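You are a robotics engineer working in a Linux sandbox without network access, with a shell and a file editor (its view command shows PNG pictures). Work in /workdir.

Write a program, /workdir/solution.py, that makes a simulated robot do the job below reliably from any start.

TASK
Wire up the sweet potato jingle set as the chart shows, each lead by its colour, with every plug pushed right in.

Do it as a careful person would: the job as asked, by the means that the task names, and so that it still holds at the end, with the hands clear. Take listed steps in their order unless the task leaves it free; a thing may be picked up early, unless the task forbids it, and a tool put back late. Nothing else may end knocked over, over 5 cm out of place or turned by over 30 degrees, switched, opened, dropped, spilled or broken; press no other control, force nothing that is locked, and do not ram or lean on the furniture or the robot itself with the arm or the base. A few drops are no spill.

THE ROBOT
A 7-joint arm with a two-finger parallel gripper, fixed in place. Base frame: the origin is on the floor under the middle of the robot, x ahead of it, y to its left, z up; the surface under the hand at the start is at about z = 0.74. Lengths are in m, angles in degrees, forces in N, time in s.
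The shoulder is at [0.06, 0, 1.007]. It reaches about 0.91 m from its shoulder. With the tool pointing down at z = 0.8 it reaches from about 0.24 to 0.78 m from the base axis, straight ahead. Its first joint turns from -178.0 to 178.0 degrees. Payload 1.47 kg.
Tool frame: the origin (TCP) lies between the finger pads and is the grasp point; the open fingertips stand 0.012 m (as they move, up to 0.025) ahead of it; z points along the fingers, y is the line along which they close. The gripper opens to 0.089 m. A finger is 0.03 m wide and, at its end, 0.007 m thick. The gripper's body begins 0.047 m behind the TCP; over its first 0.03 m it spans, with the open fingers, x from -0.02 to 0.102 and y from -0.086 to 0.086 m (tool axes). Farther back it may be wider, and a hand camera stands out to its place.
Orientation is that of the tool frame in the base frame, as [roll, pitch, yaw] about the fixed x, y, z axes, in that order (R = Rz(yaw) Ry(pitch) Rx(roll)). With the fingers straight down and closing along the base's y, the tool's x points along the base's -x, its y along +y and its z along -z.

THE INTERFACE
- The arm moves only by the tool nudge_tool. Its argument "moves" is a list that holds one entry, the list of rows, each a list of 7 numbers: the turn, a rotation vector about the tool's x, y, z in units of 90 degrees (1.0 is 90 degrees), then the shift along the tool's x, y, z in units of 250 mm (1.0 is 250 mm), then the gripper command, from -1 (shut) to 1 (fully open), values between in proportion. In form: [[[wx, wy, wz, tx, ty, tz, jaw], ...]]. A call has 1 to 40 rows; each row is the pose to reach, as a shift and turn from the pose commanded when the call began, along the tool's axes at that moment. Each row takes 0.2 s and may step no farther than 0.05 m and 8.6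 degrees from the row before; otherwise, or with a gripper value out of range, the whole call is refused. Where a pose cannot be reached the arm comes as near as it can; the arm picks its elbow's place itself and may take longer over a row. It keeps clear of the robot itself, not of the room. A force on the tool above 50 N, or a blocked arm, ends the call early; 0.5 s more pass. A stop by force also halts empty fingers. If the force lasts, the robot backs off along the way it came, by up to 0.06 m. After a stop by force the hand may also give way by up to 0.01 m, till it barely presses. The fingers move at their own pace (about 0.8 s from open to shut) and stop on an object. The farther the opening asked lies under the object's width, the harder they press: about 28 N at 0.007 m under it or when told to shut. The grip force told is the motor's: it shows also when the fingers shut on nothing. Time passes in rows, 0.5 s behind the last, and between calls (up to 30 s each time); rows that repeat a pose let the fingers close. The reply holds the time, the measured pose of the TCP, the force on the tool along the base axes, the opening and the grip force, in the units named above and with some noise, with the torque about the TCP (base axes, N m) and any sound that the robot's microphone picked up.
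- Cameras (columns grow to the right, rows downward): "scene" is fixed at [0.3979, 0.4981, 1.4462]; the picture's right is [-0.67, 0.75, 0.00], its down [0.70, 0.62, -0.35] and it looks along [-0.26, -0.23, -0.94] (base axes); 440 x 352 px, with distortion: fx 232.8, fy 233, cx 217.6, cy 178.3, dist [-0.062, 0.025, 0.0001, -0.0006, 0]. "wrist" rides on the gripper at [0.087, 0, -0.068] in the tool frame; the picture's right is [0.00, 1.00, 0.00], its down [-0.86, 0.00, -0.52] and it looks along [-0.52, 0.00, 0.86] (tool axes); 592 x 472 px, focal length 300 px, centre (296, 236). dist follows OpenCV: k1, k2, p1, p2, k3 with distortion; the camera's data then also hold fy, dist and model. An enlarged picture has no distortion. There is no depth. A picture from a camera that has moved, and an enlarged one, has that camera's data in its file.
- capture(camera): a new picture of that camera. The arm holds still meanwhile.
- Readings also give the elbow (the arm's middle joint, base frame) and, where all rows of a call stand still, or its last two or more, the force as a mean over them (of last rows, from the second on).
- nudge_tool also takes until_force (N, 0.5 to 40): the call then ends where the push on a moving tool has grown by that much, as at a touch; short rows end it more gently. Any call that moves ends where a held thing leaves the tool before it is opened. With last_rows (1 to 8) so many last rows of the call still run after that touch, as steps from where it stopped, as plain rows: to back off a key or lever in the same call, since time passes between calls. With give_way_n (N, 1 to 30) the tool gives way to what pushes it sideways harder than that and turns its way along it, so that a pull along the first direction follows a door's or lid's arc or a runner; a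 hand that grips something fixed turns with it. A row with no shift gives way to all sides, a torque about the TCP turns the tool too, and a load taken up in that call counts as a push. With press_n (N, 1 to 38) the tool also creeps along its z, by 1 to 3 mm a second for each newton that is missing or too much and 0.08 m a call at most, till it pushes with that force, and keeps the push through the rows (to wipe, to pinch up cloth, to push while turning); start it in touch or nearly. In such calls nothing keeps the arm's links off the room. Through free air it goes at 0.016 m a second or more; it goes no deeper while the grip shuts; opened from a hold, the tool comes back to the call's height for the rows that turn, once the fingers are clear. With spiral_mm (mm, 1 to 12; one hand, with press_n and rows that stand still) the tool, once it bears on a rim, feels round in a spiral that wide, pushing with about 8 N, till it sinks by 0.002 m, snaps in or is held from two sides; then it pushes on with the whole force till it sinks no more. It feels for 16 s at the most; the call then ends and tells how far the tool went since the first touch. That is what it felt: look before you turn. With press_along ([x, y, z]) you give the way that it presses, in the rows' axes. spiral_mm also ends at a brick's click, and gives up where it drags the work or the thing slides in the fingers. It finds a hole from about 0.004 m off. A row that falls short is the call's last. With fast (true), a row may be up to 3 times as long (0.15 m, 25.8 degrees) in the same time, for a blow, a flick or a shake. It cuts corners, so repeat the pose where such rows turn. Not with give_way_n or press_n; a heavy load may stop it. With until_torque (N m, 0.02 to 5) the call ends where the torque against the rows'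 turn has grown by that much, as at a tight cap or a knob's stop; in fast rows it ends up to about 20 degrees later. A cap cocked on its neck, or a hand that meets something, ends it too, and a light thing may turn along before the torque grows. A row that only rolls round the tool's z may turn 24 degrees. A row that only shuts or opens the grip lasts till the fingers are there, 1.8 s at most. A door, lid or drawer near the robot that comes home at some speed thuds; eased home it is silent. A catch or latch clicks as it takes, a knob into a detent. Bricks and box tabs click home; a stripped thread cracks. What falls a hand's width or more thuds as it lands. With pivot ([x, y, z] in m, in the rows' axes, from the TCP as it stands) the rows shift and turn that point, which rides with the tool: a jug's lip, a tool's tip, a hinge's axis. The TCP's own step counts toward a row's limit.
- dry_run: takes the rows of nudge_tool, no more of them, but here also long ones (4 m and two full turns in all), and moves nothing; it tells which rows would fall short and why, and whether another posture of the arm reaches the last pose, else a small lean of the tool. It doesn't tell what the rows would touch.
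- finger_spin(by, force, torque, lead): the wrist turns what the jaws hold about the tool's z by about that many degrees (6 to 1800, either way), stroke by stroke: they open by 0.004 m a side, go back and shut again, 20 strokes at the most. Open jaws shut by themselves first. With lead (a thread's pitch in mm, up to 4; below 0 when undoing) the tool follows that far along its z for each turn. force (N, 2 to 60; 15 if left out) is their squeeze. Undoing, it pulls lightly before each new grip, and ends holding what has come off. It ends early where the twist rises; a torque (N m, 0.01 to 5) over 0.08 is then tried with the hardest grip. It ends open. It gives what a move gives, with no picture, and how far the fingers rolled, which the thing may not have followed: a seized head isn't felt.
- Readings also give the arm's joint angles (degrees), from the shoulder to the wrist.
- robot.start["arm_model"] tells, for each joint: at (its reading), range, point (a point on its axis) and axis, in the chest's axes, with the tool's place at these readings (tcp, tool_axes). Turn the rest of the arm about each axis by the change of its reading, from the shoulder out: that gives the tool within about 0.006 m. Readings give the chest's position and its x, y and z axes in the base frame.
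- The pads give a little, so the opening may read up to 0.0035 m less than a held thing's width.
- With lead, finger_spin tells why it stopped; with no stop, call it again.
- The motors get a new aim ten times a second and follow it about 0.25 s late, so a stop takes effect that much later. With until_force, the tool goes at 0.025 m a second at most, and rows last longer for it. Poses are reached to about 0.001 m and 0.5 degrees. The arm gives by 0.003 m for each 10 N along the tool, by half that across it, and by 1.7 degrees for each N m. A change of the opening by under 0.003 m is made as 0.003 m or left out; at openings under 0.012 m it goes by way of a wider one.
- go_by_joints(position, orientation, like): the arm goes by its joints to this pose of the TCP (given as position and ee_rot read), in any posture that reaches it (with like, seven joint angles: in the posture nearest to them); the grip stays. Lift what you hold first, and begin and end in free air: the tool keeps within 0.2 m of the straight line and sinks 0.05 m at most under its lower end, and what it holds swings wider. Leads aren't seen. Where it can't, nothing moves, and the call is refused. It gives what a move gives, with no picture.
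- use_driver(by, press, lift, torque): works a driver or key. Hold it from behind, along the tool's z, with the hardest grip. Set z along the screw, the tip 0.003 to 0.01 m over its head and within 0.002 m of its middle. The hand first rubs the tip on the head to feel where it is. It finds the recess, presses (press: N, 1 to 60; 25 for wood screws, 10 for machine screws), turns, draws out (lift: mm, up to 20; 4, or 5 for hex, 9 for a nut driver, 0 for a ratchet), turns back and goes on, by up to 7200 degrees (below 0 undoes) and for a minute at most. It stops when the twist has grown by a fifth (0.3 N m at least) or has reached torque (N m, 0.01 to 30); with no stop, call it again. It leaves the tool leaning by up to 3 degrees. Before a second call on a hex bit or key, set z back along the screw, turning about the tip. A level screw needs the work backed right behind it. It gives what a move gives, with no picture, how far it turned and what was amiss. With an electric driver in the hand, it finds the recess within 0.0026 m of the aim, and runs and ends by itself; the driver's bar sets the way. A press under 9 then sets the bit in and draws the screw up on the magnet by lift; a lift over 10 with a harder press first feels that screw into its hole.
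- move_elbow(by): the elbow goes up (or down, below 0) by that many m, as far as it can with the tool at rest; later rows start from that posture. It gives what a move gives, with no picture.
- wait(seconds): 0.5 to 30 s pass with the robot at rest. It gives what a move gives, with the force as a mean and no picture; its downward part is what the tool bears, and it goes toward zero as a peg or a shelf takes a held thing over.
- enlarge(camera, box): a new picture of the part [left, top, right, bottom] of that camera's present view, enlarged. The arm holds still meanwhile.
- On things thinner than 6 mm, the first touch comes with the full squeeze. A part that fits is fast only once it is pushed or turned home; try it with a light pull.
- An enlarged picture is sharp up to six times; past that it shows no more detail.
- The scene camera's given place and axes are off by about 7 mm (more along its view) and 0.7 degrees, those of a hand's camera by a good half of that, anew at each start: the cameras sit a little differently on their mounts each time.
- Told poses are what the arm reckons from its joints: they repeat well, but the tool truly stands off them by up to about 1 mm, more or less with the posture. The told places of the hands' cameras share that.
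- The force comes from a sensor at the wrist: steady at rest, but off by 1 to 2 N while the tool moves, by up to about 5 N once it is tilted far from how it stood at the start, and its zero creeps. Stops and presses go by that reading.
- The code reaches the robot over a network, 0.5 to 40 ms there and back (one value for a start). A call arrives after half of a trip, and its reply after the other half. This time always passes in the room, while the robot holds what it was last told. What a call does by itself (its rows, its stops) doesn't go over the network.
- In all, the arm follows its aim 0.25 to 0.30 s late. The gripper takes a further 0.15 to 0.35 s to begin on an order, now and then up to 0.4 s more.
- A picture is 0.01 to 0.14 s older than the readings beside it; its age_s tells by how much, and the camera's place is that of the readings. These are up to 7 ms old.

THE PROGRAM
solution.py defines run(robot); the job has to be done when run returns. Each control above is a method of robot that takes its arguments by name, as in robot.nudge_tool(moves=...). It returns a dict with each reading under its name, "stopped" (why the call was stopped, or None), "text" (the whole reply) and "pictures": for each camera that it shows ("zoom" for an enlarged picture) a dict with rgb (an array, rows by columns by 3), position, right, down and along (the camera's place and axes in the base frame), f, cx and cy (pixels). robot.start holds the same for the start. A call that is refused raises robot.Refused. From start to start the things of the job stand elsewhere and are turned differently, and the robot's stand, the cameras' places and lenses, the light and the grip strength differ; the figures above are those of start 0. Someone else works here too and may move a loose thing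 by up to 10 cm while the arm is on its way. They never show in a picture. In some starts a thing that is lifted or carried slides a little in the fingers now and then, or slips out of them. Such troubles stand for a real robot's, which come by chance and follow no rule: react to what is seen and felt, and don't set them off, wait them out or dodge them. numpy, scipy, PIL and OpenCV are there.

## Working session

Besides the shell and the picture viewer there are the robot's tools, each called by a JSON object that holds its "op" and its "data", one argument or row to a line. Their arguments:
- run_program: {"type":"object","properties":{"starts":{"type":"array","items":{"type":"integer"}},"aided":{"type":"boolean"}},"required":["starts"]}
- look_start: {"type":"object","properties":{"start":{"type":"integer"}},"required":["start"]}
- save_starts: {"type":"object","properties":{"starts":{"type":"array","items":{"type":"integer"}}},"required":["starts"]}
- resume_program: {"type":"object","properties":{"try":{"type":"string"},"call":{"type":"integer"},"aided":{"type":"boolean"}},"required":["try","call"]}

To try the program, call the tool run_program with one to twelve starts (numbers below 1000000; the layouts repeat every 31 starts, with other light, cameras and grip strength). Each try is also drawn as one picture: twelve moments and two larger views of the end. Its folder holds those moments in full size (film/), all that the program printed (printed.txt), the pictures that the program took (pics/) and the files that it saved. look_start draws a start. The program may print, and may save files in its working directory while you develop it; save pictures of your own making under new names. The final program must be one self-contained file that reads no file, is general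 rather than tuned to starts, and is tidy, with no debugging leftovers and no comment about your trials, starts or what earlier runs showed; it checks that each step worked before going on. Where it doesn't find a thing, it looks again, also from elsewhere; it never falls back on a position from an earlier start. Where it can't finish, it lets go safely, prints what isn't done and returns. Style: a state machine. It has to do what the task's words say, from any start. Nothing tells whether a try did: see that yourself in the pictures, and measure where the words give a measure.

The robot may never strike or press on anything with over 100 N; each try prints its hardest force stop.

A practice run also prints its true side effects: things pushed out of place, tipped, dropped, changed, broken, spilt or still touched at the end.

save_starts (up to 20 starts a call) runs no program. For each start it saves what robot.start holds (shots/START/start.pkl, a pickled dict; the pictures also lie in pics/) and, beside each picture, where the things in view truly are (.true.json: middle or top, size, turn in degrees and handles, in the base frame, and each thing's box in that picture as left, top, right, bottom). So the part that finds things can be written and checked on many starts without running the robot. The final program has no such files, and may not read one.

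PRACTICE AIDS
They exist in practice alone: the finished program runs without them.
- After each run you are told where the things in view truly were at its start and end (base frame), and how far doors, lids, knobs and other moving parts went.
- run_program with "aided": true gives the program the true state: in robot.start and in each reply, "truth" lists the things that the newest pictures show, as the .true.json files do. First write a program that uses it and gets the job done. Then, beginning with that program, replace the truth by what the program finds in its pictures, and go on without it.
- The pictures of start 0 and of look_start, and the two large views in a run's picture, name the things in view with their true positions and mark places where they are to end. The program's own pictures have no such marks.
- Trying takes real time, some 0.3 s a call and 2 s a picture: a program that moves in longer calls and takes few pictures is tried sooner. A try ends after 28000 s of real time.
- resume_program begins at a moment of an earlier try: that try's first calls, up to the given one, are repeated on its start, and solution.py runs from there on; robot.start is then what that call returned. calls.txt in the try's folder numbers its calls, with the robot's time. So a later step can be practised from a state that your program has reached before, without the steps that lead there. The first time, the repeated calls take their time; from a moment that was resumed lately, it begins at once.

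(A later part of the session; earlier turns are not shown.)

```bash
cd /workdir && ls && wc -l src/* && cat src/70_job.py
```

```text
dev
pics
runs
shots
solution.py
src
start0
  215 src/10_common.py
   67 src/20_calibration.py
  130 src/30_units.py
   80 src/32_sockets.py
  165 src/40_plugs.py
  136 src/50_hand.py
  169 src/60_planning.py
  460 src/70_job.py
 1422 total


# ---------------------------------------------------------------- the job

class Job:
    """The state machine. Each state is a method that returns the next state, or None at the end."""

    def __init__(self, robot):
        self.hand = Hand(robot)
        self.middle = way(heading_of(self.hand.position)) * 0.47
        self.units, self.sockets = {}, []
        self.table = self.socket = self.plug = self.held = self.stance = None
        self.above, self.trailing, self.idle_force = 0.0, np.zeros(3), np.zeros(3)
        self.awkward_places, self.backward = [], False

    # -- getting about

    def before_units(self, position, distance, z):
        """The place at height z that is nearest to position and at least that far before the units."""
        player = self.units["player"]
        return at_height(position - way(player.heading) * max(0.0, player.local(position)[0] + distance), z)

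    def travel(self, position, angles):
        """Takes the empty hand to a pose, over whatever stands in the way."""
        hand = self.hand
        height = max(position[2], TABLE_Z + 0.13)
        while self.units and height < TABLE_Z + 0.3 and 0.02 > min(
                clearance(self.units, at_height(place, height), turned)
                for place, turned in zip(np.linspace(hand.position, position, 20), np.linspace(hand.angles, angles, 20))):
            height += 0.02
        if height > hand.position[2] + 0.01 and hand.position[2] < TABLE_Z + 0.25:
            hand.move(at_height(hand.position, min(height, TABLE_Z + 0.25)))
        over = at_height(position, height if position[2] < TABLE_Z + 0.25 else position[2])
        if not hand.move(over, angles, hold=1) or abs(hand.joints[2]) > 35:
            hand.straighten(at_height(position, max(over[2], TABLE_Z + 0.3)), angles)
        return np.linalg.norm(hand.position - position) < 0.003 or hand.move(position, angles, hold=1)

    # -- learning the scene

    def find_leads(self):
        hand, start = self.hand, heading_of(self.middle)
        hand.move(at_height(hand.position, TABLE_Z + 0.38))
        for swing in (0, 50, -50, 100, -100):
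            bearing = start + swing
            for _ in range(4):
                self.travel(*camera_pose(at_height(way(bearing) * 0.45, TABLE_Z), bearing + 180, 83, 0.5))
                gain = wood_gain(hand.look().rgb / hand.gain)
                if gain is None:
                    break
                hand.gain = gain
                plan, view = Plan(way(bearing) * 0.47, 0.45, 0.002), hand.look()
                table, wood = (mean_seen(plan.layers([view], name, TABLE_Z)) for name in ("table", "wood"))
                strewn = (cv2.blur(table, (21, 21)) > 0.75) & (wood < 0.5)
                if strewn.sum() < 100:
                    break
                self.middle = plan.points[strewn].mean(0)
                note("middle", self.middle, strewn.sum())  #dev
                if abs(wrap(heading_of(self.middle) - bearing)) < 10:
                    return self.calibrate
                bearing = heading_of(self.middle)
        return self.finish

    def calibrate(self):
        hand, bearing = self.hand, heading_of(self.middle)
        for shift, turn in ((8, 270), (-8, 90), (20, 270), (-20, 90)):
            hand.opening = FULL_OPENING
            self.travel(at_height(frame(shift) @ self.middle * 0.95, TABLE_Z + 0.1), (bearing + turn, -10, 0))
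            shots = [(hand.look((86, 136, 506, 472)), hand.width)]
            hand.set_opening(0.014)
            shots.append((hand.look((206, 230, 386, 374)), hand.width))
            mount = fit_mount(shots)
            note("mount", mount)  #dev
            if mount is not None:
                hand.mount, hand.opening = mount, FULL_OPENING
                return self.survey
        return self.finish

    def survey(self):
        bearing, views = heading_of(self.middle), []
        for spots in (((-3, -30), (8, -10), (28, 5)), ((40, 20), (-15, -40)), ((20, -20), (-25, -45))):
            for place, heading in spots:
                self.travel(at_height(way(bearing + place) * 0.43, TABLE_Z + 0.29), (bearing + 360 + heading, 24, 0))
                views.append(self.hand.look())
                keep("u", views[-1])  #dev
            units = find_units(views, bearing)
            if len(units) == len(jingle_set()):
                self.units = units
                row = units["battery"].face + units["sensor"].face - units["speaker"].face - units["lantern"].face
                for unit in units.values():
                    unit.heading = heading_of(row) - 90.0
                if all(self.measure(units[unit.name]) for unit in jingle_set()):
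                    return self.study_chart
        return self.finish

    def measure(self, unit):
        face, heading = unit.face, unit.heading
        for turn, dip, reach in ((0, 35, 0.022), (-15, 30, 0.03), (15, 45, 0.03)):
            unit.face, unit.heading = face, heading
            self.travel(*camera_pose(face, heading + turn, dip, 0.25))
            found = refine_unit(self.hand.look_at(face, unit.width + 0.08), unit, min(reach, 0.09 / len(unit.rings)))
            keep(unit.name, face=face, heading=heading, mount=self.hand.mount, gain=self.hand.gain); note(unit.name, found, unit.face, round(unit.heading, 1))  #dev
            if found:
                return True
        return False

    def study_chart(self):
        player = self.units["player"]
        chart = player.face + way(player.heading) * 0.21 + UP * 0.07
        for turn, dip in ((0, 32), (-10, 40), (10, 25), (20, 35)):
            self.travel(*camera_pose(chart, player.heading + turn, dip, 0.42))
            colours = read_chart(self.hand.look_at(chart, 0.4), player)
            keep("chart", mount=self.hand.mount, gain=self.hand.gain); note("chart", colours)  #dev
            if colours:
                for index, (name, colour) in enumerate(zip(CHART_ROWS, colours)):
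                    self.sockets += [Socket(self.units[name], 0, colour), Socket(player, index, colour)]
                return self.choose
        return self.finish

    # -- choosing and taking a plug

    def overlook(self):
        player = self.units["player"]
        inward = way(player.heading)
        self.hand.opening = FULL_OPENING
        under = at_height(player.face - inward * min(0.3, player.face @ inward - 0.39), TABLE_Z)
        self.travel(*camera_pose(under, player.heading + 180, 82, 0.52))

    def sockets_of(self, colour, filled):
        return [socket for socket in self.sockets if socket.colour == colour and socket.filled == filled]

    def is_awkward(self, place):
        """Whether taking hold has failed at that place."""
        return any(flat_distance(place, known) < 0.012 for known in self.awkward_places)

    def has_room(self, position, angles):
        return within_reach(position, angles) and clearance(self.units, position, angles) > 0.003

    def stance_for(self, socket, plug):
        """The stance that the hand reaches from its grip without twisting the lead, if there is one."""
        sense = sum(np.sign((other.mouth - socket.mouth) @ way(socket.unit.heading + 90))
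                    for other in self.sockets_of(socket.colour, True))
        start = grip_pose(plug, socket.unit.lean)[1][0]
        heading = start + wrap(socket.unit.heading - start - 30 * sense) + 30 * sense
        return next((stance for stance in socket.stances if abs(stance[0] - heading) < 1), None)

    def grip_for(self, plug, stance, above=0.0015):
        """The grip that leads to the stance. With no stance it is from the front, to turn the plug first."""
        return grip_pose(plug, stance[1], above) if stance else grip_pose(plug.turned_round(), 0.0, above)

    def options(self, colour):
        """Ways to go on with one lead: their cost, socket, plug and first state."""
        empty = sorted(self.sockets_of(colour, False), key=lambda socket: self.units["player"].local(socket.mouth)[1])
        plugs = self.table.loose_plugs(colour, self.sockets_of(colour, True))
        for socket in empty:
            yield 50, socket, None, self.tug
        for plug in plugs:
            socket = empty[-1] if self.table.is_left_end(plug, plugs) else empty[0]
            stance = self.stance_for(socket, plug)
            on_top, beside = self.table.crowding(plug)
            free = on_top < 60 and not self.is_awkward(plug.centre) and self.has_room(*self.grip_for(plug, stance))
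            effort = min(on_top / 2, 10) + min(beside / 15, 8) + 5 * flat_distance(plug.centre, socket.mouth)
            note("option", colour, socket.unit.name, plug.centre, round(plug.heading), "s%.2f" % plug.score, on_top, beside, free, stance, "effort %.1f" % effort)  #dev
            yield effort + 25 * (not free), socket, plug, self.inspect if free else self.tug

    def choose(self):
        colours = {socket.colour for socket in self.sockets if not socket.filled and socket.tries < MOST_TRIES}
        if not colours:
            return self.review
        self.overlook()
        player = self.units["player"]
        views = [self.hand.look(box) for box in ((0, 20, 320, 276), (272, 20, 592, 276))]
        for view in views: keep("t", view, units={k: (u.face, u.heading) for k, u in self.units.items()})  #dev
        self.table = Table(views, Plan(player.face - way(player.heading) * 0.17, 0.48, 0.0015), self.units)
        options = [(cost + ORDER.index(colour) + 5 * len(self.sockets_of(colour, False)) + 2 * socket.tries
                    - 6 * (socket is self.socket), socket, plug, state)
                   for colour in colours for cost, socket, plug, state in self.options(colour)
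                   if socket.tries < MOST_TRIES]
        _, self.socket, self.plug, state = min(options, key=lambda option: option[0])
        self.socket.tries += 1
        self.trailing, self.backward = np.zeros(3), False
        return state

    def inspect(self):
        hand, guess = self.hand, self.plug
        self.travel(*camera_pose(guess.centre, radial(guess.centre) + 180, 88, 0.3))
        view = hand.look_at(guess.centre, 0.16)
        keep("top_" + guess.colour, view)  #dev
        near = Table([view], Plan(guess.centre, 0.08, 0.001), self.units)
        plugs = near.loose_plugs(guess.colour, self.sockets_of(guess.colour, True))
        if not plugs:
            return self.leave
        plug, found = fit_lying(view, min(plugs, key=lambda plug: flat_distance(plug.centre, guess.centre)))
        on_top, beside = near.crowding(plug)
        report("top", plug, found, on_top, beside)  #dev
        if found < 0.55 or on_top > 20 or flat_distance(plug.centre, guess.centre) > 0.012:
            return self.leave
        self.plug, self.above = Plug(plug.colour, plug.centre, frame(plug.heading)), 0.005 if beside > 5 else 0.0015
        self.stance = self.stance_for(self.socket, self.plug)
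        note("stance", self.socket.unit.name, self.stance)  #dev
        return self.grasp

    def grasp(self):
        hand = self.hand
        position, angles = self.grip_for(self.plug, self.stance, self.above)
        hand.opening = 2 * (BODY_HALF[1] + FINGER_ROOM)
        if not (self.has_room(position, angles) and self.travel(position + UP * 0.045, angles)):
            return self.leave
        view = hand.look_at(self.plug.centre, 0.09)
        keep("hov_" + self.plug.colour, view)  #dev
        plug, found = fit_lying(view, self.plug)
        report("hover", plug, found)  #dev
        plug.axes = frame(self.plug.heading, angles_of(plug.axes)[1])
        position, angles = self.grip_for(plug, self.stance, self.above)
        if (found < 0.6 or flat_distance(plug.centre, self.plug.centre) > 0.005 or abs(angles[0] - hand.angles[0]) > 30
                or not self.has_room(position, angles) or hand.settle(position, angles) + self.above > 0.008):
            return self.leave
        hand.set_opening(0.0)
        if abs(hand.width - 2 * BODY_HALF[1]) > 0.0018:
            return self.leave
        if not self.stance:
            self.backward = True
            note("!! turn")  #dev
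            return self.put_down
        centre = plug.seen_from(hand.position, hand.axes).centre * [1, 0, 1]
        self.held = Plug(plug.colour, centre, usual_hold(self.stance[1]).axes)
        return self.carry

    def leave(self):
        """Leaves a plug that can't be taken as it lies."""
        self.awkward_places.append(self.plug.centre)
        return self.let_go

    # -- freeing a plug

    def tug(self):
        """Takes a lead wherever there is room near its loose end, to lay that end in the open."""
        hand, table, colour, plug = self.hand, self.table, self.socket.colour, self.plug
        if plug is not None:
            pieces = [plug] + table.cable(colour, plug.along(-0.03), plug.heading + 180)[2:]
        else:
            pieces, seated = table.whole_cable(colour), self.sockets_of(colour, True)
            ends = [flat_distance(piece.centre, socket.mouth) for socket in seated for piece in pieces[:1] + pieces[-1:]]
            if ends[0] < ends[1] if ends else self.socket.tries % 2:
                pieces.reverse()
        options = []
        for count, piece in enumerate(pieces[:50]):
            half = BODY_HALF[1] if piece is plug else CABLE_RADIUS
            for turn, lean in grid((0, 1), (0, 15, -15)):
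                spot = piece.turned_round() if turn else piece
                pose = grip_pose(spot, lean, 0.0005)
                if self.has_room(*pose) and not self.is_awkward(spot.centre):
                    on_top, beside = table.crowding(spot, half)
                    cramped = max(0.0, 0.3 - flat_distance(spot.centre, SHOULDER))
                    options.append((count + on_top + beside / 2 + abs(lean) / 2 + 3 * turn + 500 * cramped, spot, half, pose))
        if not options:
            return self.choose
        cost, self.plug, half, (position, angles) = min(options, key=lambda option: option[0])
        note("! tug", colour, plug is not None, len(pieces), pieces[0].centre, self.plug.centre, "cost %.0f" % cost, half, angles)  #dev
        self.awkward_places.append(self.plug.centre)
        hand.opening = 2 * (half + FINGER_ROOM)
        if not self.travel(position + UP * 0.06, angles):
            return self.let_go
        view, aside = hand.look_at(self.plug.centre, 0.09), np.arange(-0.012, 0.0121, 0.0005)
        keep("tug_" + colour, view)  #dev
        points = grid(np.arange(-0.012, 0.004, 0.001), aside, [half - 0.007]) @ self.plug.axes.T + self.plug.centre
        profile = view.look_up(colour, points, 0.0).reshape(-1, len(aside)).mean(0)
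        profile = ndimage.gaussian_filter1d(profile, half / 0.0007, mode="constant") * (1 - 20 * np.abs(aside))
        position = position + self.plug.axes[:, 1] * aside[np.argmax(profile)]
        note("! aside %.1f %.2f" % (aside[np.argmax(profile)] * 1e3, profile.max()))  #dev
        if profile.max() < 0.2 or not self.has_room(position, angles) or hand.settle(position, angles) > 0.012:
            return self.let_go
        hand.set_opening(0.0)
        self.trailing = at_height(pieces[0].centre - hand.position, 0.0)
        self.trailing *= min(1.0, 0.07 / np.linalg.norm(self.trailing))
        return self.put_down

    def put_down(self):
        """Lays what the hand holds on a bare part of the table."""
        hand = self.hand
        if hand.width < 0.0015:
            return self.let_go
        anchor = (self.sockets_of(self.socket.colour, True) or [self.socket])[0].mouth
        near = self.socket.mouth - self.socket.inward * 0.12 if self.backward else hand.position + self.trailing
        spot = self.table.free_spot(near, anchor)
        over = self.before_units(spot - self.trailing, 0.1, CARRY_Z)
        over += way(radial(over)) * max(0.0, 0.3 - flat_distance(over, SHOULDER))
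        heading = hand.angles[0]
        if self.backward:
            heading = radial(over) + (215 if self.socket.stances[0][0] < radial(over) + 180 else 145)
        angles = (np.clip(heading, radial(over) + 20, radial(over) + 340), hand.angles[1], 0.0)
        note("! put", spot, over, angles)  #dev
        self.carry_along([(over, angles)])
        low = TABLE_Z + 0.004 - FINGER_TIP * hand.axes[2, 2] + FINGER_HALF * np.abs(hand.axes[2, :2]).sum()
        hand.move(at_height(hand.position, low), step=0.004, until_force=5)
        return self.let_go

    def let_go(self):
        hand = self.hand
        if hand.opening == 0.0:
            hand.set_opening(hand.width + 2 * FINGER_ROOM)
        if hand.position[2] < CARRY_Z:
            hand.move(at_height(hand.position, CARRY_Z), step=0.02)
        return self.choose

    # -- plugging in

    def carry_along(self, poses):
        """Lifts what is held clear of the units and takes it through the poses, unless its cable drags."""
        hand = self.hand
        lift = [(place, hand.angles) for place in (hand.position + UP * 0.02, self.before_units(hand.position, 0.1, CARRY_Z))]
        return all(hand.move(*pose, step=0.02, until_force=7) for pose in lift + poses)

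    def lined_up(self, gap):
        heading, _, roll = self.stance
        return self.socket.pose(self.held, gap, roll, heading)

    def held_gap(self):
        return self.socket.gap(self.held.placed_at(self.hand.position, self.hand.axes))

    def check_hold(self):
        """Looks how the plug sits in the fingers; gives the view, or None where the plug sits badly."""
        hand = self.hand
        view = hand.look_at(self.held.placed_at(hand.position, hand.axes).along(0.012), 0.075)
        keep("held_" + self.held.colour, view, held=(self.held.centre, self.held.axes), mouth=self.socket.mouth)  #dev
        plug, found = fit_held(view, self.held.placed_at(view.tcp, view.tool_axes))
        report("held", plug, found)  #dev
        if found < 0.4 or hand.width < 0.01:
            return None
        self.held = plug.seen_from(view.tcp, view.tool_axes)
        return view

    def carry(self):
        position, angles = self.lined_up(PIN_LENGTH[self.held.colour] + 0.014)
        over = position - self.socket.inward * 0.005 + UP * 0.025
        if self.carry_along([(place, angles) for place in (self.before_units(position, 0.1, CARRY_Z), over, position)]):
            return self.aim
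        return self.put_down

    def aim(self):
        hand, socket = self.hand, self.socket
        hand.move(hold=1)
        view = self.check_hold()
        if view is None:
            return self.put_down
        mouth = find_ring(view, socket.mouth, socket.unit.heading, socket.unit.rings[socket.index], 0.004, 0.0064)
        note("! ring", np.round(find_ring.dbg, 1), None if mouth is None else ((mouth - socket.mouth) @ frame(socket.unit.heading) * 1e3).round(1))  #dev
        if mouth is not None:
            socket.mouth = mouth
        return self.enter if self.has_room(*self.lined_up(0.007)) else self.put_down

    def enter(self):
        """Brings the pin into the socket, feeling for it where the pin meets the face."""
        hand, socket, pin = self.hand, self.socket, PIN_LENGTH[self.socket.colour]
        hand.heard_snap, self.idle_force = False, hand.force
        if hand.move(*self.lined_up(pin + 0.003), step=0.004, hold=2, until_force=5):
            hand.move(*self.lined_up(0.0), step=0.002, until_force=5)
        self.trace("touch")  #dev
        if self.held_gap() > pin - 0.0025:
            hand.move(hold=3, press_n=10, press_along=[*map(float, socket.inward @ hand.axes)], spiral_mm=5)
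            self.trace("spiral")  #dev
            if self.held_gap() > pin - 0.0025:
                return self.withdraw
            tip = self.held.placed_at(hand.position, hand.axes).along(BODY_HALF[0] + pin) - socket.mouth
            self.held.centre -= (tip - socket.inward * (tip @ socket.inward)) @ hand.axes
        return self.push

    def trace(self, tag):  #dev
        plug = self.held.placed_at(self.hand.position, self.hand.axes); axes = frame(self.socket.unit.heading)  #dev
        note("!", tag, ((plug.along(BODY_HALF[0]) - self.socket.mouth) @ axes * 1e3).round(1), angles_of(axes.T @ plug.axes).round(0), ((self.hand.force - self.idle_force) @ axes).round(0), self.hand.heard_snap)  #dev
  #dev
    def pushing_force(self):
        return (self.idle_force - self.hand.force) @ self.socket.inward

    def push(self):
        """Pushes in short steps, each set straight anew, till the plug snaps home."""
        hand = self.hand
        for _ in range(14):
            if hand.heard_snap or self.pushing_force() > HARDEST_PUSH or self.held_gap() < -0.005:
                break
            hand.move(*self.lined_up(self.held_gap() - 0.0025), hold=1)
        self.trace("pushed")  #dev
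        for _ in range(6):
            if abs(self.pushing_force()) < 3.0:
                break
            hand.move(*self.lined_up(self.held_gap() + self.pushing_force() * 0.0003), hold=1)
        if hand.heard_snap or (self.check_hold() is not None and self.held_gap() < 0.005):
            return self.release
        return self.withdraw

    def withdraw(self):
        self.hand.move(*self.lined_up(PIN_LENGTH[self.socket.colour] + 0.014), step=0.005)
        return self.put_down

    def release(self):
        hand, socket = self.hand, self.socket
        socket.roll, socket.snapped = self.stance[2], hand.heard_snap
        hand.set_opening(2 * (BODY_HALF[1] + FINGER_ROOM))
        hand.move(hand.position + UP * 0.04 - socket.inward * 0.01, step=0.015)
        return self.check_seat() or self.retire

    def check_seat(self):
        """Looks whether the plug is home; gives the state that mends it where it is part way in."""
        socket = self.socket
        view = self.hand.look_at(socket.plug().centre, 0.08)
        keep("seat_" + socket.colour, view, mouth=socket.mouth, heading=socket.unit.heading, roll=socket.roll)  #dev
        self.plug, found = fit_plug(view, socket.plug(0.001, socket.roll), SEATED_SPREAD)
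        report("seat", self.plug, found, "gap %.1f" % (socket.gap(self.plug) * 1e3))  #dev
        socket.filled = found > 0.4 and socket.gap(self.plug) < (0.003 if socket.snapped else 0.001)
        if found > 0.4 and not socket.filled and socket.tries < MOST_TRIES:
            return self.reseat
        return None

    def reseat(self):
        """Takes a plug that is part way in anew, a little farther back."""
        hand, socket = self.hand, self.socket
        socket.tries += 1
        self.stance = min(socket.stances, key=lambda stance: abs(stance[0] - hand.angles[0]))
        self.held = usual_hold(self.stance[1]).changed(np.r_[3.0, np.zeros(5)])
        self.held.colour, self.trailing = socket.colour, np.zeros(3)
        position, angles = self.lined_up(socket.gap(self.plug))
        hand.opening = 2 * (BODY_HALF[1] + FINGER_ROOM)
        if not self.travel(position + UP * 0.04 - socket.inward * 0.01, angles) or hand.settle(position, angles) > 0.004:
            return self.retire
        hand.heard_snap, self.idle_force = False, hand.force
        hand.set_opening(0.0)
        return self.push

    def retire(self):
        self.hand.move(self.hand.position + UP * 0.02, step=0.015)
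        self.hand.move(self.before_units(self.hand.position, 0.1, TABLE_Z + 0.17))
        return self.choose

    # -- ending

    def review(self):
        """Looks at every plug again, as a later lead may have pulled at an earlier one."""
        row = self.units["player"]
        for socket in sorted(self.sockets, key=lambda socket: row.local(socket.mouth)[1]):
            self.socket = socket
            self.travel(*camera_pose(socket.plug().centre, socket.unit.heading, 40, 0.2))
            mend = self.check_seat()
            if not socket.filled and socket.tries < MOST_TRIES:
                return mend or self.retire
        return self.finish

    def finish(self):
        if self.units:
            self.overlook()
        if not self.sockets:
            print("Not done: the set and its chart were not found, so no lead is plugged in.")
        for socket in self.sockets:
            if not socket.filled:
                print(f"Not done: the {socket.colour} lead is not pushed home in the {socket.unit.name}.")


def run(robot):
    state = Job(robot).find_leads
    while state is not None:
        note("==", state.__name__)  #dev
        state = state()
```

```bash
cd /workdir && cat src/10_common.py src/50_hand.py src/60_planning.py
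```

```text
"""Wires up the jingle set: each lead goes from its unit to the player, as the chart shows.

Headings are in degrees about the vertical. The hand's heading is the way its camera looks, which
is also the way that a held plug points; its lean tips the fingers toward that heading.
"""
from dataclasses import dataclass

import cv2
import numpy as np
from scipy import ndimage
from scipy.optimize import least_squares
from scipy.spatial.transform import Rotation

UP = np.array([0.0, 0.0, 1.0])
FLIP = np.array([-1.0, 1.0, -1.0])
TABLE_Z = 0.74
SOCKET_Z = TABLE_Z + 0.034
LYING_Z = TABLE_Z + 0.007
CARRY_Z = TABLE_Z + 0.105
SOCKET_PITCH = 0.0475
UNIT_DEPTH = 0.08
BARREL_RING = 0.00375
JACK_RING = 0.00275
COLOURS = ("red", "green", "blue", "yellow")
ORDER = ("yellow", "blue", "red", "green")
CHART_ROWS = ("battery", "sensor", "speaker", "lantern")
TALL_PARTS = {"sensor": [(0.038, 0.075, 0.028, 0.152)], "speaker": [(0.036, 0.08, 0.037, 0.152)],
              "lantern": [(0.028, 0.13, 0.05, 0.18), (0.042, 0.12, 0.04, 0.225)],
              "player": [(0.14, 0.3, 0.3, 0.27)]}
MOST_TRIES = 12

SHOULDER = np.array([0.06, 0.0, 1.007])
UPPER_ARM, FOREARM, FOREARM_CRANK = 0.2977, 0.3512, 12.75
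WRIST_BACK, WRIST_OFFSET = 0.247, 0.076
LONGEST_SPAN, WIDEST_TURN = 0.64, 173.0

FULL_OPENING = 0.0888
FINGER_TIP = 0.025
FINGER_HALF = 0.016
FINGER_ROOM = 0.007
CAMERA_IN_TOOL = np.array([0.0866, -0.0004, -0.0669])
CAMERA_TILT = 31.16
CAMERA_AXES = Rotation.from_euler("YZ", [-CAMERA_TILT, 90.0], degrees=True).as_matrix()

BODY_HALF = np.array([0.0138, 0.0069, 0.0069])
BODY_ROUND = 0.0028
SLEEVE_END = -0.024
CABLE_RADIUS = 0.002
NOSE_FREE = 0.003
HARDEST_PUSH = 38.0
PIN_LENGTH = {"red": 0.0095, "yellow": 0.0095, "green": 0.014, "blue": 0.014}
FLAT_SPREAD = (5, 5, 0.01, 0.01, 0.01, 10)
TIPPED_SPREAD = (5, 5, 0.01, 10, 8, 10)
SEATED_SPREAD = (5, 1, 0.05, 10, 0.3, 1)
WOOD = np.array([205.0, 170.0, 115.0])


# ---------------------------------------------------------------- geometry

def way(heading):
    angle = np.radians(heading)
    return np.array([np.cos(angle), np.sin(angle), 0.0])


def heading_of(vector):
    return float(np.degrees(np.arctan2(vector[1], vector[0])))


def wrap(angle):
    return (angle + 180.0) % 360.0 - 180.0


def at_height(point, z):
    return np.array([point[0], point[1], z])


def flat_distance(a, b):
    return float(np.hypot(a[0] - b[0], a[1] - b[1]))


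def frame(heading, pitch=0.0, roll=0.0):
    """Axes (ahead, left, up) of a thing with that heading, its nose raised by pitch."""
    return Rotation.from_euler("ZYX", [heading, -pitch, roll], degrees=True).as_matrix()


def angles_of(axes):
    return Rotation.from_matrix(axes).as_euler("ZYX", degrees=True) * [1.0, -1.0, 1.0]


def tool_axes(angles):
    return frame(*angles) * FLIP


def grid(*axes):
    return np.stack(np.meshgrid(*axes, indexing="ij"), -1).reshape(-1, len(axes)).astype(float)


# ---------------------------------------------------------------- pictures

def sample(image, uv, outside=np.nan):
    """Values of a float image at pixel places of any shape (..., 2)."""
    uv = np.asarray(uv, np.float32)
    flat = uv.reshape(-1, uv.shape[-2] if uv.ndim > 1 else 1, 2)
    values = cv2.remap(image, flat[..., 0], flat[..., 1], cv2.INTER_LINEAR,
                       borderMode=cv2.BORDER_CONSTANT, borderValue=(outside,) * 4)
    return values.reshape(uv.shape[:-1] + image.shape[2:])


def ramp(value, low, high):
    return np.clip((value - low) / (high - low), 0.0, 1.0).astype(np.float32)


class View:
    """A picture with its camera. mount is the camera's error (mm, degrees) in its own axes."""

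    def __init__(self, picture, mount=np.zeros(6), gain=np.ones(3)):
        self.rgb = picture["rgb"].astype(np.float32) * np.asarray(gain, np.float32)
        self.f = picture["f"]
        self.centre = np.array([picture["cx"], picture["cy"]]) - 0.5
        u, _, v = np.linalg.svd(np.column_stack([picture[k] for k in ("right", "down", "along")]))
        self.told = np.array(picture["position"], float), u @ v
        self.tool_axes = self.told[1] @ CAMERA_AXES.T
        self.tcp = self.told[0] - self.tool_axes @ CAMERA_IN_TOOL
        self.maps = {}
        self.picture, self.mount, self.gain = picture, mount, gain  #dev
        self.set_mount(mount)

    def set_mount(self, mount):
        position, axes = self.told
        self.position = position + axes @ mount[:3] * 1e-3
        self.axes = axes @ Rotation.from_rotvec(mount[3:], degrees=True).as_matrix()

    def project(self, points):
        local = (np.asarray(points) - self.position) @ self.axes
        return local[..., :2] / np.maximum(local[..., 2:], 1e-3) * self.f + self.centre

    def rays(self, uv):
        flat = (np.asarray(uv, float) - self.centre) / self.f
        return np.concatenate([flat, np.ones_like(flat[..., :1])], -1) @ self.axes.T

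    def on_plane(self, uv, point, normal):
        rays = self.rays(uv)
        return self.position + rays * ((point - self.position) @ normal / (rays @ normal))[..., None]

    def on_level(self, uv, z):
        return self.on_plane(uv, UP * z, UP)

    def look_up(self, name, points, outside=np.nan):
        return sample(self.map(name), self.project(points), outside)

    def behind_fingers(self, points):
        """Which points the wide open fingers may hide."""
        slope = (self.project(points) - self.centre) / self.f
        return (slope[..., 1] > 0.1) & (np.abs(slope[..., 0]) > 0.3)

    def map(self, name):
        """How much each pixel looks like the named stuff, from 0 to 1."""
        if name not in self.maps:
            self.maps[name] = self._make_map(name)
        return self.maps[name]

    def _make_map(self, name):
        if name == "grey":
            return self.rgb.mean(2) / 255.0
        if name == "finger":
            return ramp(cv2.GaussianBlur(self.rgb.max(2), (0, 0), 0.7), 120, 70)
        if name == "table":
            return cv2.medianBlur(np.uint8(self.map("wood") * 255), 11) / np.float32(255)
        if name == "lead":
            return np.max([self.map(colour) for colour in COLOURS], 0)
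        if name == "ink":
            log = np.log(cv2.GaussianBlur(self.map("grey"), (0, 0), 0.6) + 0.1)
            coarse = cv2.medianBlur(np.uint8(np.clip(self.map("grey") * 255, 0, 255)), 13)
            contrast = np.abs(log - np.log(coarse / np.float32(255) + 0.1)) * (1 - self.map("lead"))
            return ramp(cv2.GaussianBlur(contrast, (0, 0), 1.0), 0.06, 0.25)
        r, g, b = cv2.split(cv2.GaussianBlur(self.rgb, (0, 0), 0.7))
        total = r + g + b + 20.0
        warm = (r - b) / total
        if name == "red":
            return ramp((r - g - np.abs(g - b)) / total, 0.08, 0.26)
        if name == "green":
            return ramp((g - np.maximum(r, b)) / total, 0.02, 0.16)
        if name == "blue":
            return ramp((b - np.maximum(r, g)) / total, 0.02, 0.18) * ramp(b - r, 10, 30)
        if name == "yellow":
            return ramp((np.minimum(r, g) - b) / total, 0.14, 0.24)
        if name == "wood":
            return (ramp(warm, 0.125, 0.15) * ramp(total, 170, 230) * ramp((r - g) / total, 0.17, 0.13)
                    * (1 - self.map("lead")))
        if name == "white":
            return ramp(warm, 0.15, 0.125) * ramp(total, 220, 280) * (1 - self.map("lead"))
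        if name == "black":
            return ramp(total, 260, 200) * ramp((r - g) / total, 0.13, 0.08)
        return ramp(total, 320, 260) * ramp((r - g) / total, 0.09, 0.14)  # brown


def wood_gain(rgb):
    """Colour gains that give the table its usual colour, or None where no table shows."""
    rgb = rgb.reshape(-1, 3)
    r, g, b = rgb.T
    wood = (r > g * 1.02) & (r < g * 1.45) & (g > b * 1.15) & (g < b * 2.0) & (r > 80)
    return WOOD / np.median(rgb[wood], 0) if wood.mean() > 0.05 else None


def find_edges(inside, rgb, uv, normals, reach):
    """Offsets along the normals to where the inside map ends; NaN where no such edge is."""
    steps = np.arange(-reach - 3.0, reach + 3.01, 0.5)
    places = uv[:, None] + normals[:, None] * steps[:, None]
    profile = sample(inside, places)
    falls = (profile[:, :-1] >= 0.5) & (profile[:, 1:] < 0.5) & (np.abs(steps[:-1]) <= reach)
    nearest = np.argmin(np.where(falls, np.abs(steps[:-1] + 0.25), np.inf), 1)
    slope = (np.diff(np.nan_to_num(sample(rgb, places)), axis=1) ** 2).sum(2)
    weight = slope ** 2 * (np.abs(np.arange(len(steps) - 1) - nearest[:, None]) <= 5) + 1e-9
    offsets = (weight * (steps[:-1] + 0.25)).sum(1) / weight.sum(1)
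    return np.where(falls.any(1) & np.isfinite(profile).all(1), offsets, np.nan)


# ---------------------------------------------------------------- the hand

def radial(position):
    return heading_of(position - SHOULDER)


def wrist_heading(position, heading):
    """The heading as the wrist counts it at that place: its stop lies on the way out from the shoulder."""
    return radial(position) + (heading - radial(position)) % 360.0


def posture(position, angles):
    """The span from shoulder to wrist and the last joint's angle at that pose, with the elbow on top."""
    x, y, z = tool_axes(angles).T
    outward = way(radial(position))
    for _ in range(8):
        wrist = position - WRIST_BACK * z - WRIST_OFFSET * outward - SHOULDER
        span = np.linalg.norm(wrist)
        bend = np.arccos(np.clip((span ** 2 + FOREARM ** 2 - UPPER_ARM ** 2) / (2 * span * FOREARM), -1, 1))
        forearm = frame(heading_of(wrist), np.degrees(np.arcsin(wrist[2] / span) - bend) - FOREARM_CRANK)[:, 0]
        outward = forearm - z * (forearm @ z)
        outward /= np.linalg.norm(outward)
    upright = radial(position) + 180.0 - angles[0]
    return span, upright + wrap(heading_of([outward @ x, -outward @ y]) - upright)


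def within_reach(position, angles):
    span, turn = posture(position, angles)
    return span < LONGEST_SPAN and abs(turn) < WIDEST_TURN


def tilt_of(angles):
    return Rotation.from_matrix(frame(*angles) @ frame(angles[0]).T).as_rotvec(degrees=True)


def camera_pose(target, heading, dip, distance):
    """The pose from which the camera looks down by dip at the target, as near that heading as can be."""
    for change in (0, -6, 6, -12, 12, -20, 20):
        angles = np.array([heading + change, 90.0 - dip - CAMERA_TILT, 0.0])
        position = target - tool_axes(angles) @ (CAMERA_IN_TOOL + CAMERA_AXES[:, 2] * distance)
        angles[0] = wrist_heading(position, angles[0])
        if within_reach(position, angles):
            break
    return position, angles


class Hand:
    """Moves the tool to places with angles (heading, lean, roll), and takes pictures."""

    def __init__(self, robot):
        self.robot = robot
        self.mount, self.gain = np.zeros(6), np.ones(3)
        self.opening, self.heard_snap = FULL_OPENING, False
        self.whole = robot.capture(camera="wrist")["pictures"]["wrist"]
        self._read(robot.start)

    def _read(self, reply):
        self.reply = reply
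        self.heard_snap |= "heard: snap" in reply.get("text", "")
        self.position, self.force = np.array(reply["position"], float), np.array(reply["force"], float)
        self.width, self.joints = reply["width"], np.array(reply["joint angles"], float)
        self.axes = Rotation.from_euler("xyz", reply["ee_rot"], degrees=True).as_matrix()
        self.angles = angles_of(self.axes * FLIP)
        counted = radial(self.position) + 180.0 - self.joints[6]
        self.angles[0] = counted + wrap(self.angles[0] - counted)

    def _rows(self, position, angles, shares):
        jaw = float(np.clip(2 * self.opening / FULL_OPENING - 1, -1, 1))
        start, end = (np.r_[tilt_of(pose), pose[0]] for pose in (self.angles, angles))
        rows = []
        for share in shares:
            *tilt, heading = start + (end - start) * share
            axes = Rotation.from_rotvec(tilt, degrees=True).as_matrix() @ tool_axes([heading])
            turn = Rotation.from_matrix(self.axes.T @ axes).as_rotvec(degrees=True)
            shift = (position - self.position) @ self.axes * share
            rows.append([*map(float, turn / 90.0), *map(float, shift / 0.25), jaw])
        return rows

    def move(self, position=None, angles=None, step=0.04, hold=0, **options):
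        """Goes in a straight line, turning evenly; tells whether nothing stopped it."""
        position = self.position if position is None else np.asarray(position, float)
        angles = self.angles if angles is None else np.asarray(angles, float)
        for _ in range(8):
            turn = np.linalg.norm(tilt_of(angles) - tilt_of(self.angles) + UP * (angles[0] - self.angles[0]))
            count = 1 + int(max(np.linalg.norm(position - self.position) / step, turn / 7.5))
            shares = np.minimum(np.arange(1, count + hold + 1) / count, 1.0)
            self._read(self.robot.nudge_tool(moves=[self._rows(position, angles, shares[:40])], **options))
            if self.reply["stopped"] or "out of reach" in self.reply["text"]:
                break
            if len(shares) <= 40:
                return True
        return False

    def settle(self, position, angles):
        """Comes down gently on a near pose; tells how far off it ends."""
        self.move(position + UP * 0.018, angles, step=0.015, hold=1)
        for _ in range(2):
            self.move(position, angles, step=0.003, hold=2, until_force=5)
            if np.linalg.norm(position - self.position) < 0.001:
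                break
        return np.linalg.norm(position - self.position)

    def straighten(self, position, angles):
        """Rises and goes to a pose by the joints, so that the elbow ends on top."""
        self.move(at_height(self.position, max(self.position[2], position[2])))
        orientation = Rotation.from_matrix(tool_axes(angles)).as_euler("xyz", degrees=True)
        like = [radial(position), 0.0, 0.0, 110.0, 0.0, 70.0, float(np.clip(posture(position, angles)[1], -175, 175))]
        try:
            self._read(self.robot.go_by_joints(position=[*map(float, position)],
                                               orientation=[*map(float, orientation)], like=like))
        except self.robot.Refused:
            self.move(angles=(radial(self.position) + 180.0, 0.0, 0.0))

    def set_opening(self, opening):
        rows = 3 + int(abs(opening - self.width) / 0.02)
        self.opening = opening
        self.move(hold=rows)

    def look(self, box=None):
        if box is None:
            picture = self.robot.capture(camera="wrist")["pictures"]["wrist"]
        else:
            picture = self.robot.enlarge(camera="wrist", box=[int(edge) for edge in box])["pictures"]["zoom"]
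        return View(picture, self.mount, self.gain)

    def look_at(self, point, size):
        """An enlarged picture of about that width round a point."""
        whole = self.whole
        limits = np.array(whole["rgb"].shape[1::-1], float)
        local = ((point - self.position) @ self.axes - CAMERA_IN_TOOL) @ CAMERA_AXES - self.mount[:3] * 1e-3
        scale = whole["f"] / max(local[2], 0.03)
        half = limits / 2 * np.clip(size * scale / limits[0], 1 / 6, 1)
        centre = np.clip(local[:2] * scale + [whole["cx"], whole["cy"]], half, limits - half)
        return self.look([*(centre - half), *(centre + half)])


# ---------------------------------------------------------------- planning

HAND_POINTS = np.concatenate([
    grid((-0.016, 0.016), (-0.024, 0.0, 0.024), (0.024, 0.01, -0.01, -0.03)),
    grid((-0.012, 0.012), (-0.031, 0.031), (0.012, 0.0, -0.015)),
    grid((-0.02, 0.0, 0.02), np.linspace(-0.062, 0.062, 7), (-0.045, -0.07, -0.1)),
    grid((0.045, 0.07, 0.102), (-0.02, 0.0, 0.02), (-0.055, -0.095)),
    grid((-0.063, -0.04), (-0.018, 0.0, 0.018), (-0.088, -0.12)),
    grid((-0.04, 0.0, 0.04), (-0.04, 0.0, 0.04), (-0.13, -0.16, -0.19, -0.22))])


def clearance(units, position, angles):
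    """How near the hand at that pose comes to the units."""
    points, nearest = position + HAND_POINTS @ tool_axes(angles).T, []
    for unit in units.values():
        local = unit.local(points)
        boxes = [(0.0, UNIT_DEPTH, unit.width / 2, 0.065), (0.03, 0.05, unit.width / 2 + 0.025, 0.005)]
        for front, back, half, top in boxes + TALL_PARTS.get(unit.name, []):
            beyond = np.maximum([front, -half, -1.0] - local, local - [back, half, top])
            nearest.append((np.linalg.norm(np.maximum(beyond, 0), axis=1) + np.minimum(beyond.max(1), 0)).min())
    return min(nearest)


@dataclass
class Socket:
    """A socket and the colour of the lead that belongs in it."""
    unit: Unit
    index: int
    colour: str
    filled: bool = False
    snapped: bool = False
    tries: int = 0
    roll: float = 0.0

    def __post_init__(self):
        self.mouth = self.unit.socket(self.index)
        self.stances = self.find_stances()
        if not self.stances:
            self.tries = MOST_TRIES

    @property
    def inward(self):
        return way(self.unit.heading)

    def plug(self, gap=0.0, roll=0.0):
        """A plug in line with the socket, its body that far from the face."""
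        return Plug(self.colour, self.mouth - self.inward * (BODY_HALF[0] + gap), frame(self.unit.heading, 0, roll))

    def gap(self, plug):
        return (self.mouth - plug.along(BODY_HALF[0])) @ self.inward

    def pose(self, held, gap, roll, heading):
        """The hand's pose, near that heading, that lines the held plug up with the socket."""
        plug = self.plug(gap, roll)
        axes = plug.axes @ held.axes.T
        angles = angles_of(axes * FLIP)
        angles[0] = heading + wrap(angles[0] - heading)
        return plug.centre - axes @ held.centre, angles

    def find_stances(self):
        """Heading, lean and roll for each way round that the wrist can turn to this socket, the easiest first."""
        options = grid(np.arange(self.unit.lean, 35, 2), np.arange(-28, 29, 4))
        costs = 2 * options[:, 0] + np.abs(options[:, 1]) + options[:, 1] ** 2 / 40
        straight, stances = radial(self.mouth) + wrap(self.unit.heading - radial(self.mouth)), {}
        for lean, roll in options[np.argsort(costs)]:
            for heading in {straight, straight + 360.0} - set(stances):
                if (not stances or abs(roll) <= 20) and all(
                        within_reach(*self.pose(usual_hold(lean), gap, roll, heading)) for gap in (-0.01, 0.04)):
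                    stances[heading] = heading, lean, roll
        return list(stances.values())


def usual_hold(lean, above=0.0015):
    """A plug in the tool's axes, held by its rear so that the fingers end that far above its underside."""
    axes = tool_axes([0.0, lean])
    corners = np.array([[-FINGER_HALF, 0, FINGER_TIP], [FINGER_HALF, 0, FINGER_TIP]]) @ axes.T
    tcp = [BODY_HALF[0] - NOSE_FREE - corners[:, 0].max(), 0.0, above - BODY_HALF[2] - corners[:, 2].min()]
    return Plug("", np.zeros(3), np.eye(3)).seen_from(np.array(tcp), axes)


def grip_pose(plug, lean, above=0.0015):
    """The hand's pose that takes a lying plug so; askew where the wrist's stop is in the way."""
    heading, pitch, _ = angles_of(plug.axes)
    for askew in (0, -4, 4, -8, 8, -12, 12):
        angles = np.array([heading + askew, lean + pitch, 0.0])
        position = plug.centre - tool_axes(angles) @ usual_hold(lean, above).centre
        position[2] = max(position[2], TABLE_Z + above + finger_drop(angles))
        angles[0] = wrist_heading(position, angles[0])
        if within_reach(position, angles):
            break
    return position, angles


def finger_drop(angles):
    """How far the fingers reach down from the TCP."""
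    return np.abs(tool_axes(angles)[2]) @ [FINGER_HALF, FINGER_HALF, FINGER_TIP]


class Table:
    """What lies on a part of the table, as some views from one place show it."""

    def __init__(self, views, plan, units):
        self.views, self.plan = views, plan
        self.depth = -units["player"].local(plan.points)[..., 0]
        open_ground = self.depth > -0.02
        for unit in units.values():
            open_ground &= ~unit.covers(plan.points)
        self.leads = {colour: mean_seen(plan.layers(views, colour, LYING_Z)) * open_ground for colour in COLOURS}

    def shown_at(self, point):
        """Where a raised point shows in the plan."""
        return self.views[0].on_level(self.views[0].project(point), LYING_Z)

    def lead_at(self, colour, points):
        return sample(self.leads[colour], ((points - self.plan.corner) / self.plan.cell)[..., 1::-1], 0.0)

    def loose_plugs(self, colour, filled):
        """The plugs of that colour, but for those in the filled sockets."""
        seated = [self.shown_at(socket.plug().centre) for socket in filled]
        plugs = spot_plugs(self.plan, self.leads[colour], colour)
        return [plug for plug in plugs if all(flat_distance(plug.centre, s) > 0.015 for s in seated)][:2 - len(seated)]

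    def cover(self, plug, ahead, left, colours=COLOURS):
        """The area in square mm that leads cover in a rectangle beside a plug."""
        points = grid(np.arange(*ahead, 0.001), np.arange(*sorted(left), 0.001), [0.0]) @ frame(plug.heading).T
        return float(np.max([self.lead_at(colour, plug.centre + points) > 0.3 for colour in colours], 0).sum())

    def crowding(self, plug, half=BODY_HALF[1]):
        """How much of other leads lies on a plug or a cable, and how much of any where the fingers go."""
        others = [colour for colour in COLOURS if colour != plug.colour]
        finger = half + np.array([0.004, FINGER_ROOM + 0.01])
        return (self.cover(plug, (-0.022, 0.018), (-0.006, 0.006), others),
                sum(self.cover(plug, (-0.022, 0.014), side * finger) for side in (1, -1)))

    def cable(self, colour, place, heading):
        """Follows a cable from a place. Each piece is given as a plug that points back along it."""
        turns, lengths, pieces = np.arange(-40, 41, 5), np.arange(0.003, 0.02, 0.0015), []
        for _ in range(110):
            rays = place + np.array([way(heading + turn) for turn in turns])[:, None] * lengths[:, None]
            strength = self.lead_at(colour, rays).mean(1) * np.cos(np.radians(turns))
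            if strength.max() < 0.1:
                break
            heading += turns[np.argmax(strength)]
            place = place + way(heading) * 0.005
            pieces.append(Plug(colour, at_height(place, LYING_Z), frame(heading + 180)))
        return pieces

    def is_left_end(self, plug, plugs):
        """Whether the lead's other end lies to the plug's right."""
        rest = ([other for other in plugs if other is not plug]
                or [plug] + self.cable(plug.colour, plug.along(-0.03), plug.heading + 180))
        return (plug.centre - rest[-1].centre) @ way(plug.heading + 90) > 0

    def whole_cable(self, colour):
        """The longest stretch of a lead that can be followed through its thickest place."""
        seed = self.plan.best(cv2.GaussianBlur(self.leads[colour], (0, 0), 0.003 / self.plan.cell))
        pieces = max((self.cable(colour, seed, heading) for heading in range(0, 360, 60)), key=len)
        return pieces and self.cable(colour, pieces[-1].centre, pieces[-1].heading)

    def free_spot(self, near, anchor):
        """A bare place that is easy to reach, near one place and within a lead's reach of another."""
        plan = self.plan
        bare = (mean_seen(plan.layers(self.views, "table", TABLE_Z)) > 0.5) & (self.depth > 0.06)
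        room = ndimage.distance_transform_edt(bare & (np.max(list(self.leads.values()), 0) < 0.3)) * plan.cell
        score = (np.minimum(room, 0.045) - 0.1 * plan.distance(near) - np.maximum(plan.distance(anchor) - 0.28, 0.0)
                 - np.maximum(np.abs(plan.distance(SHOULDER) - 0.47) - 0.14, 0.0))
        return plan.best(score) + UP * LYING_Z
```

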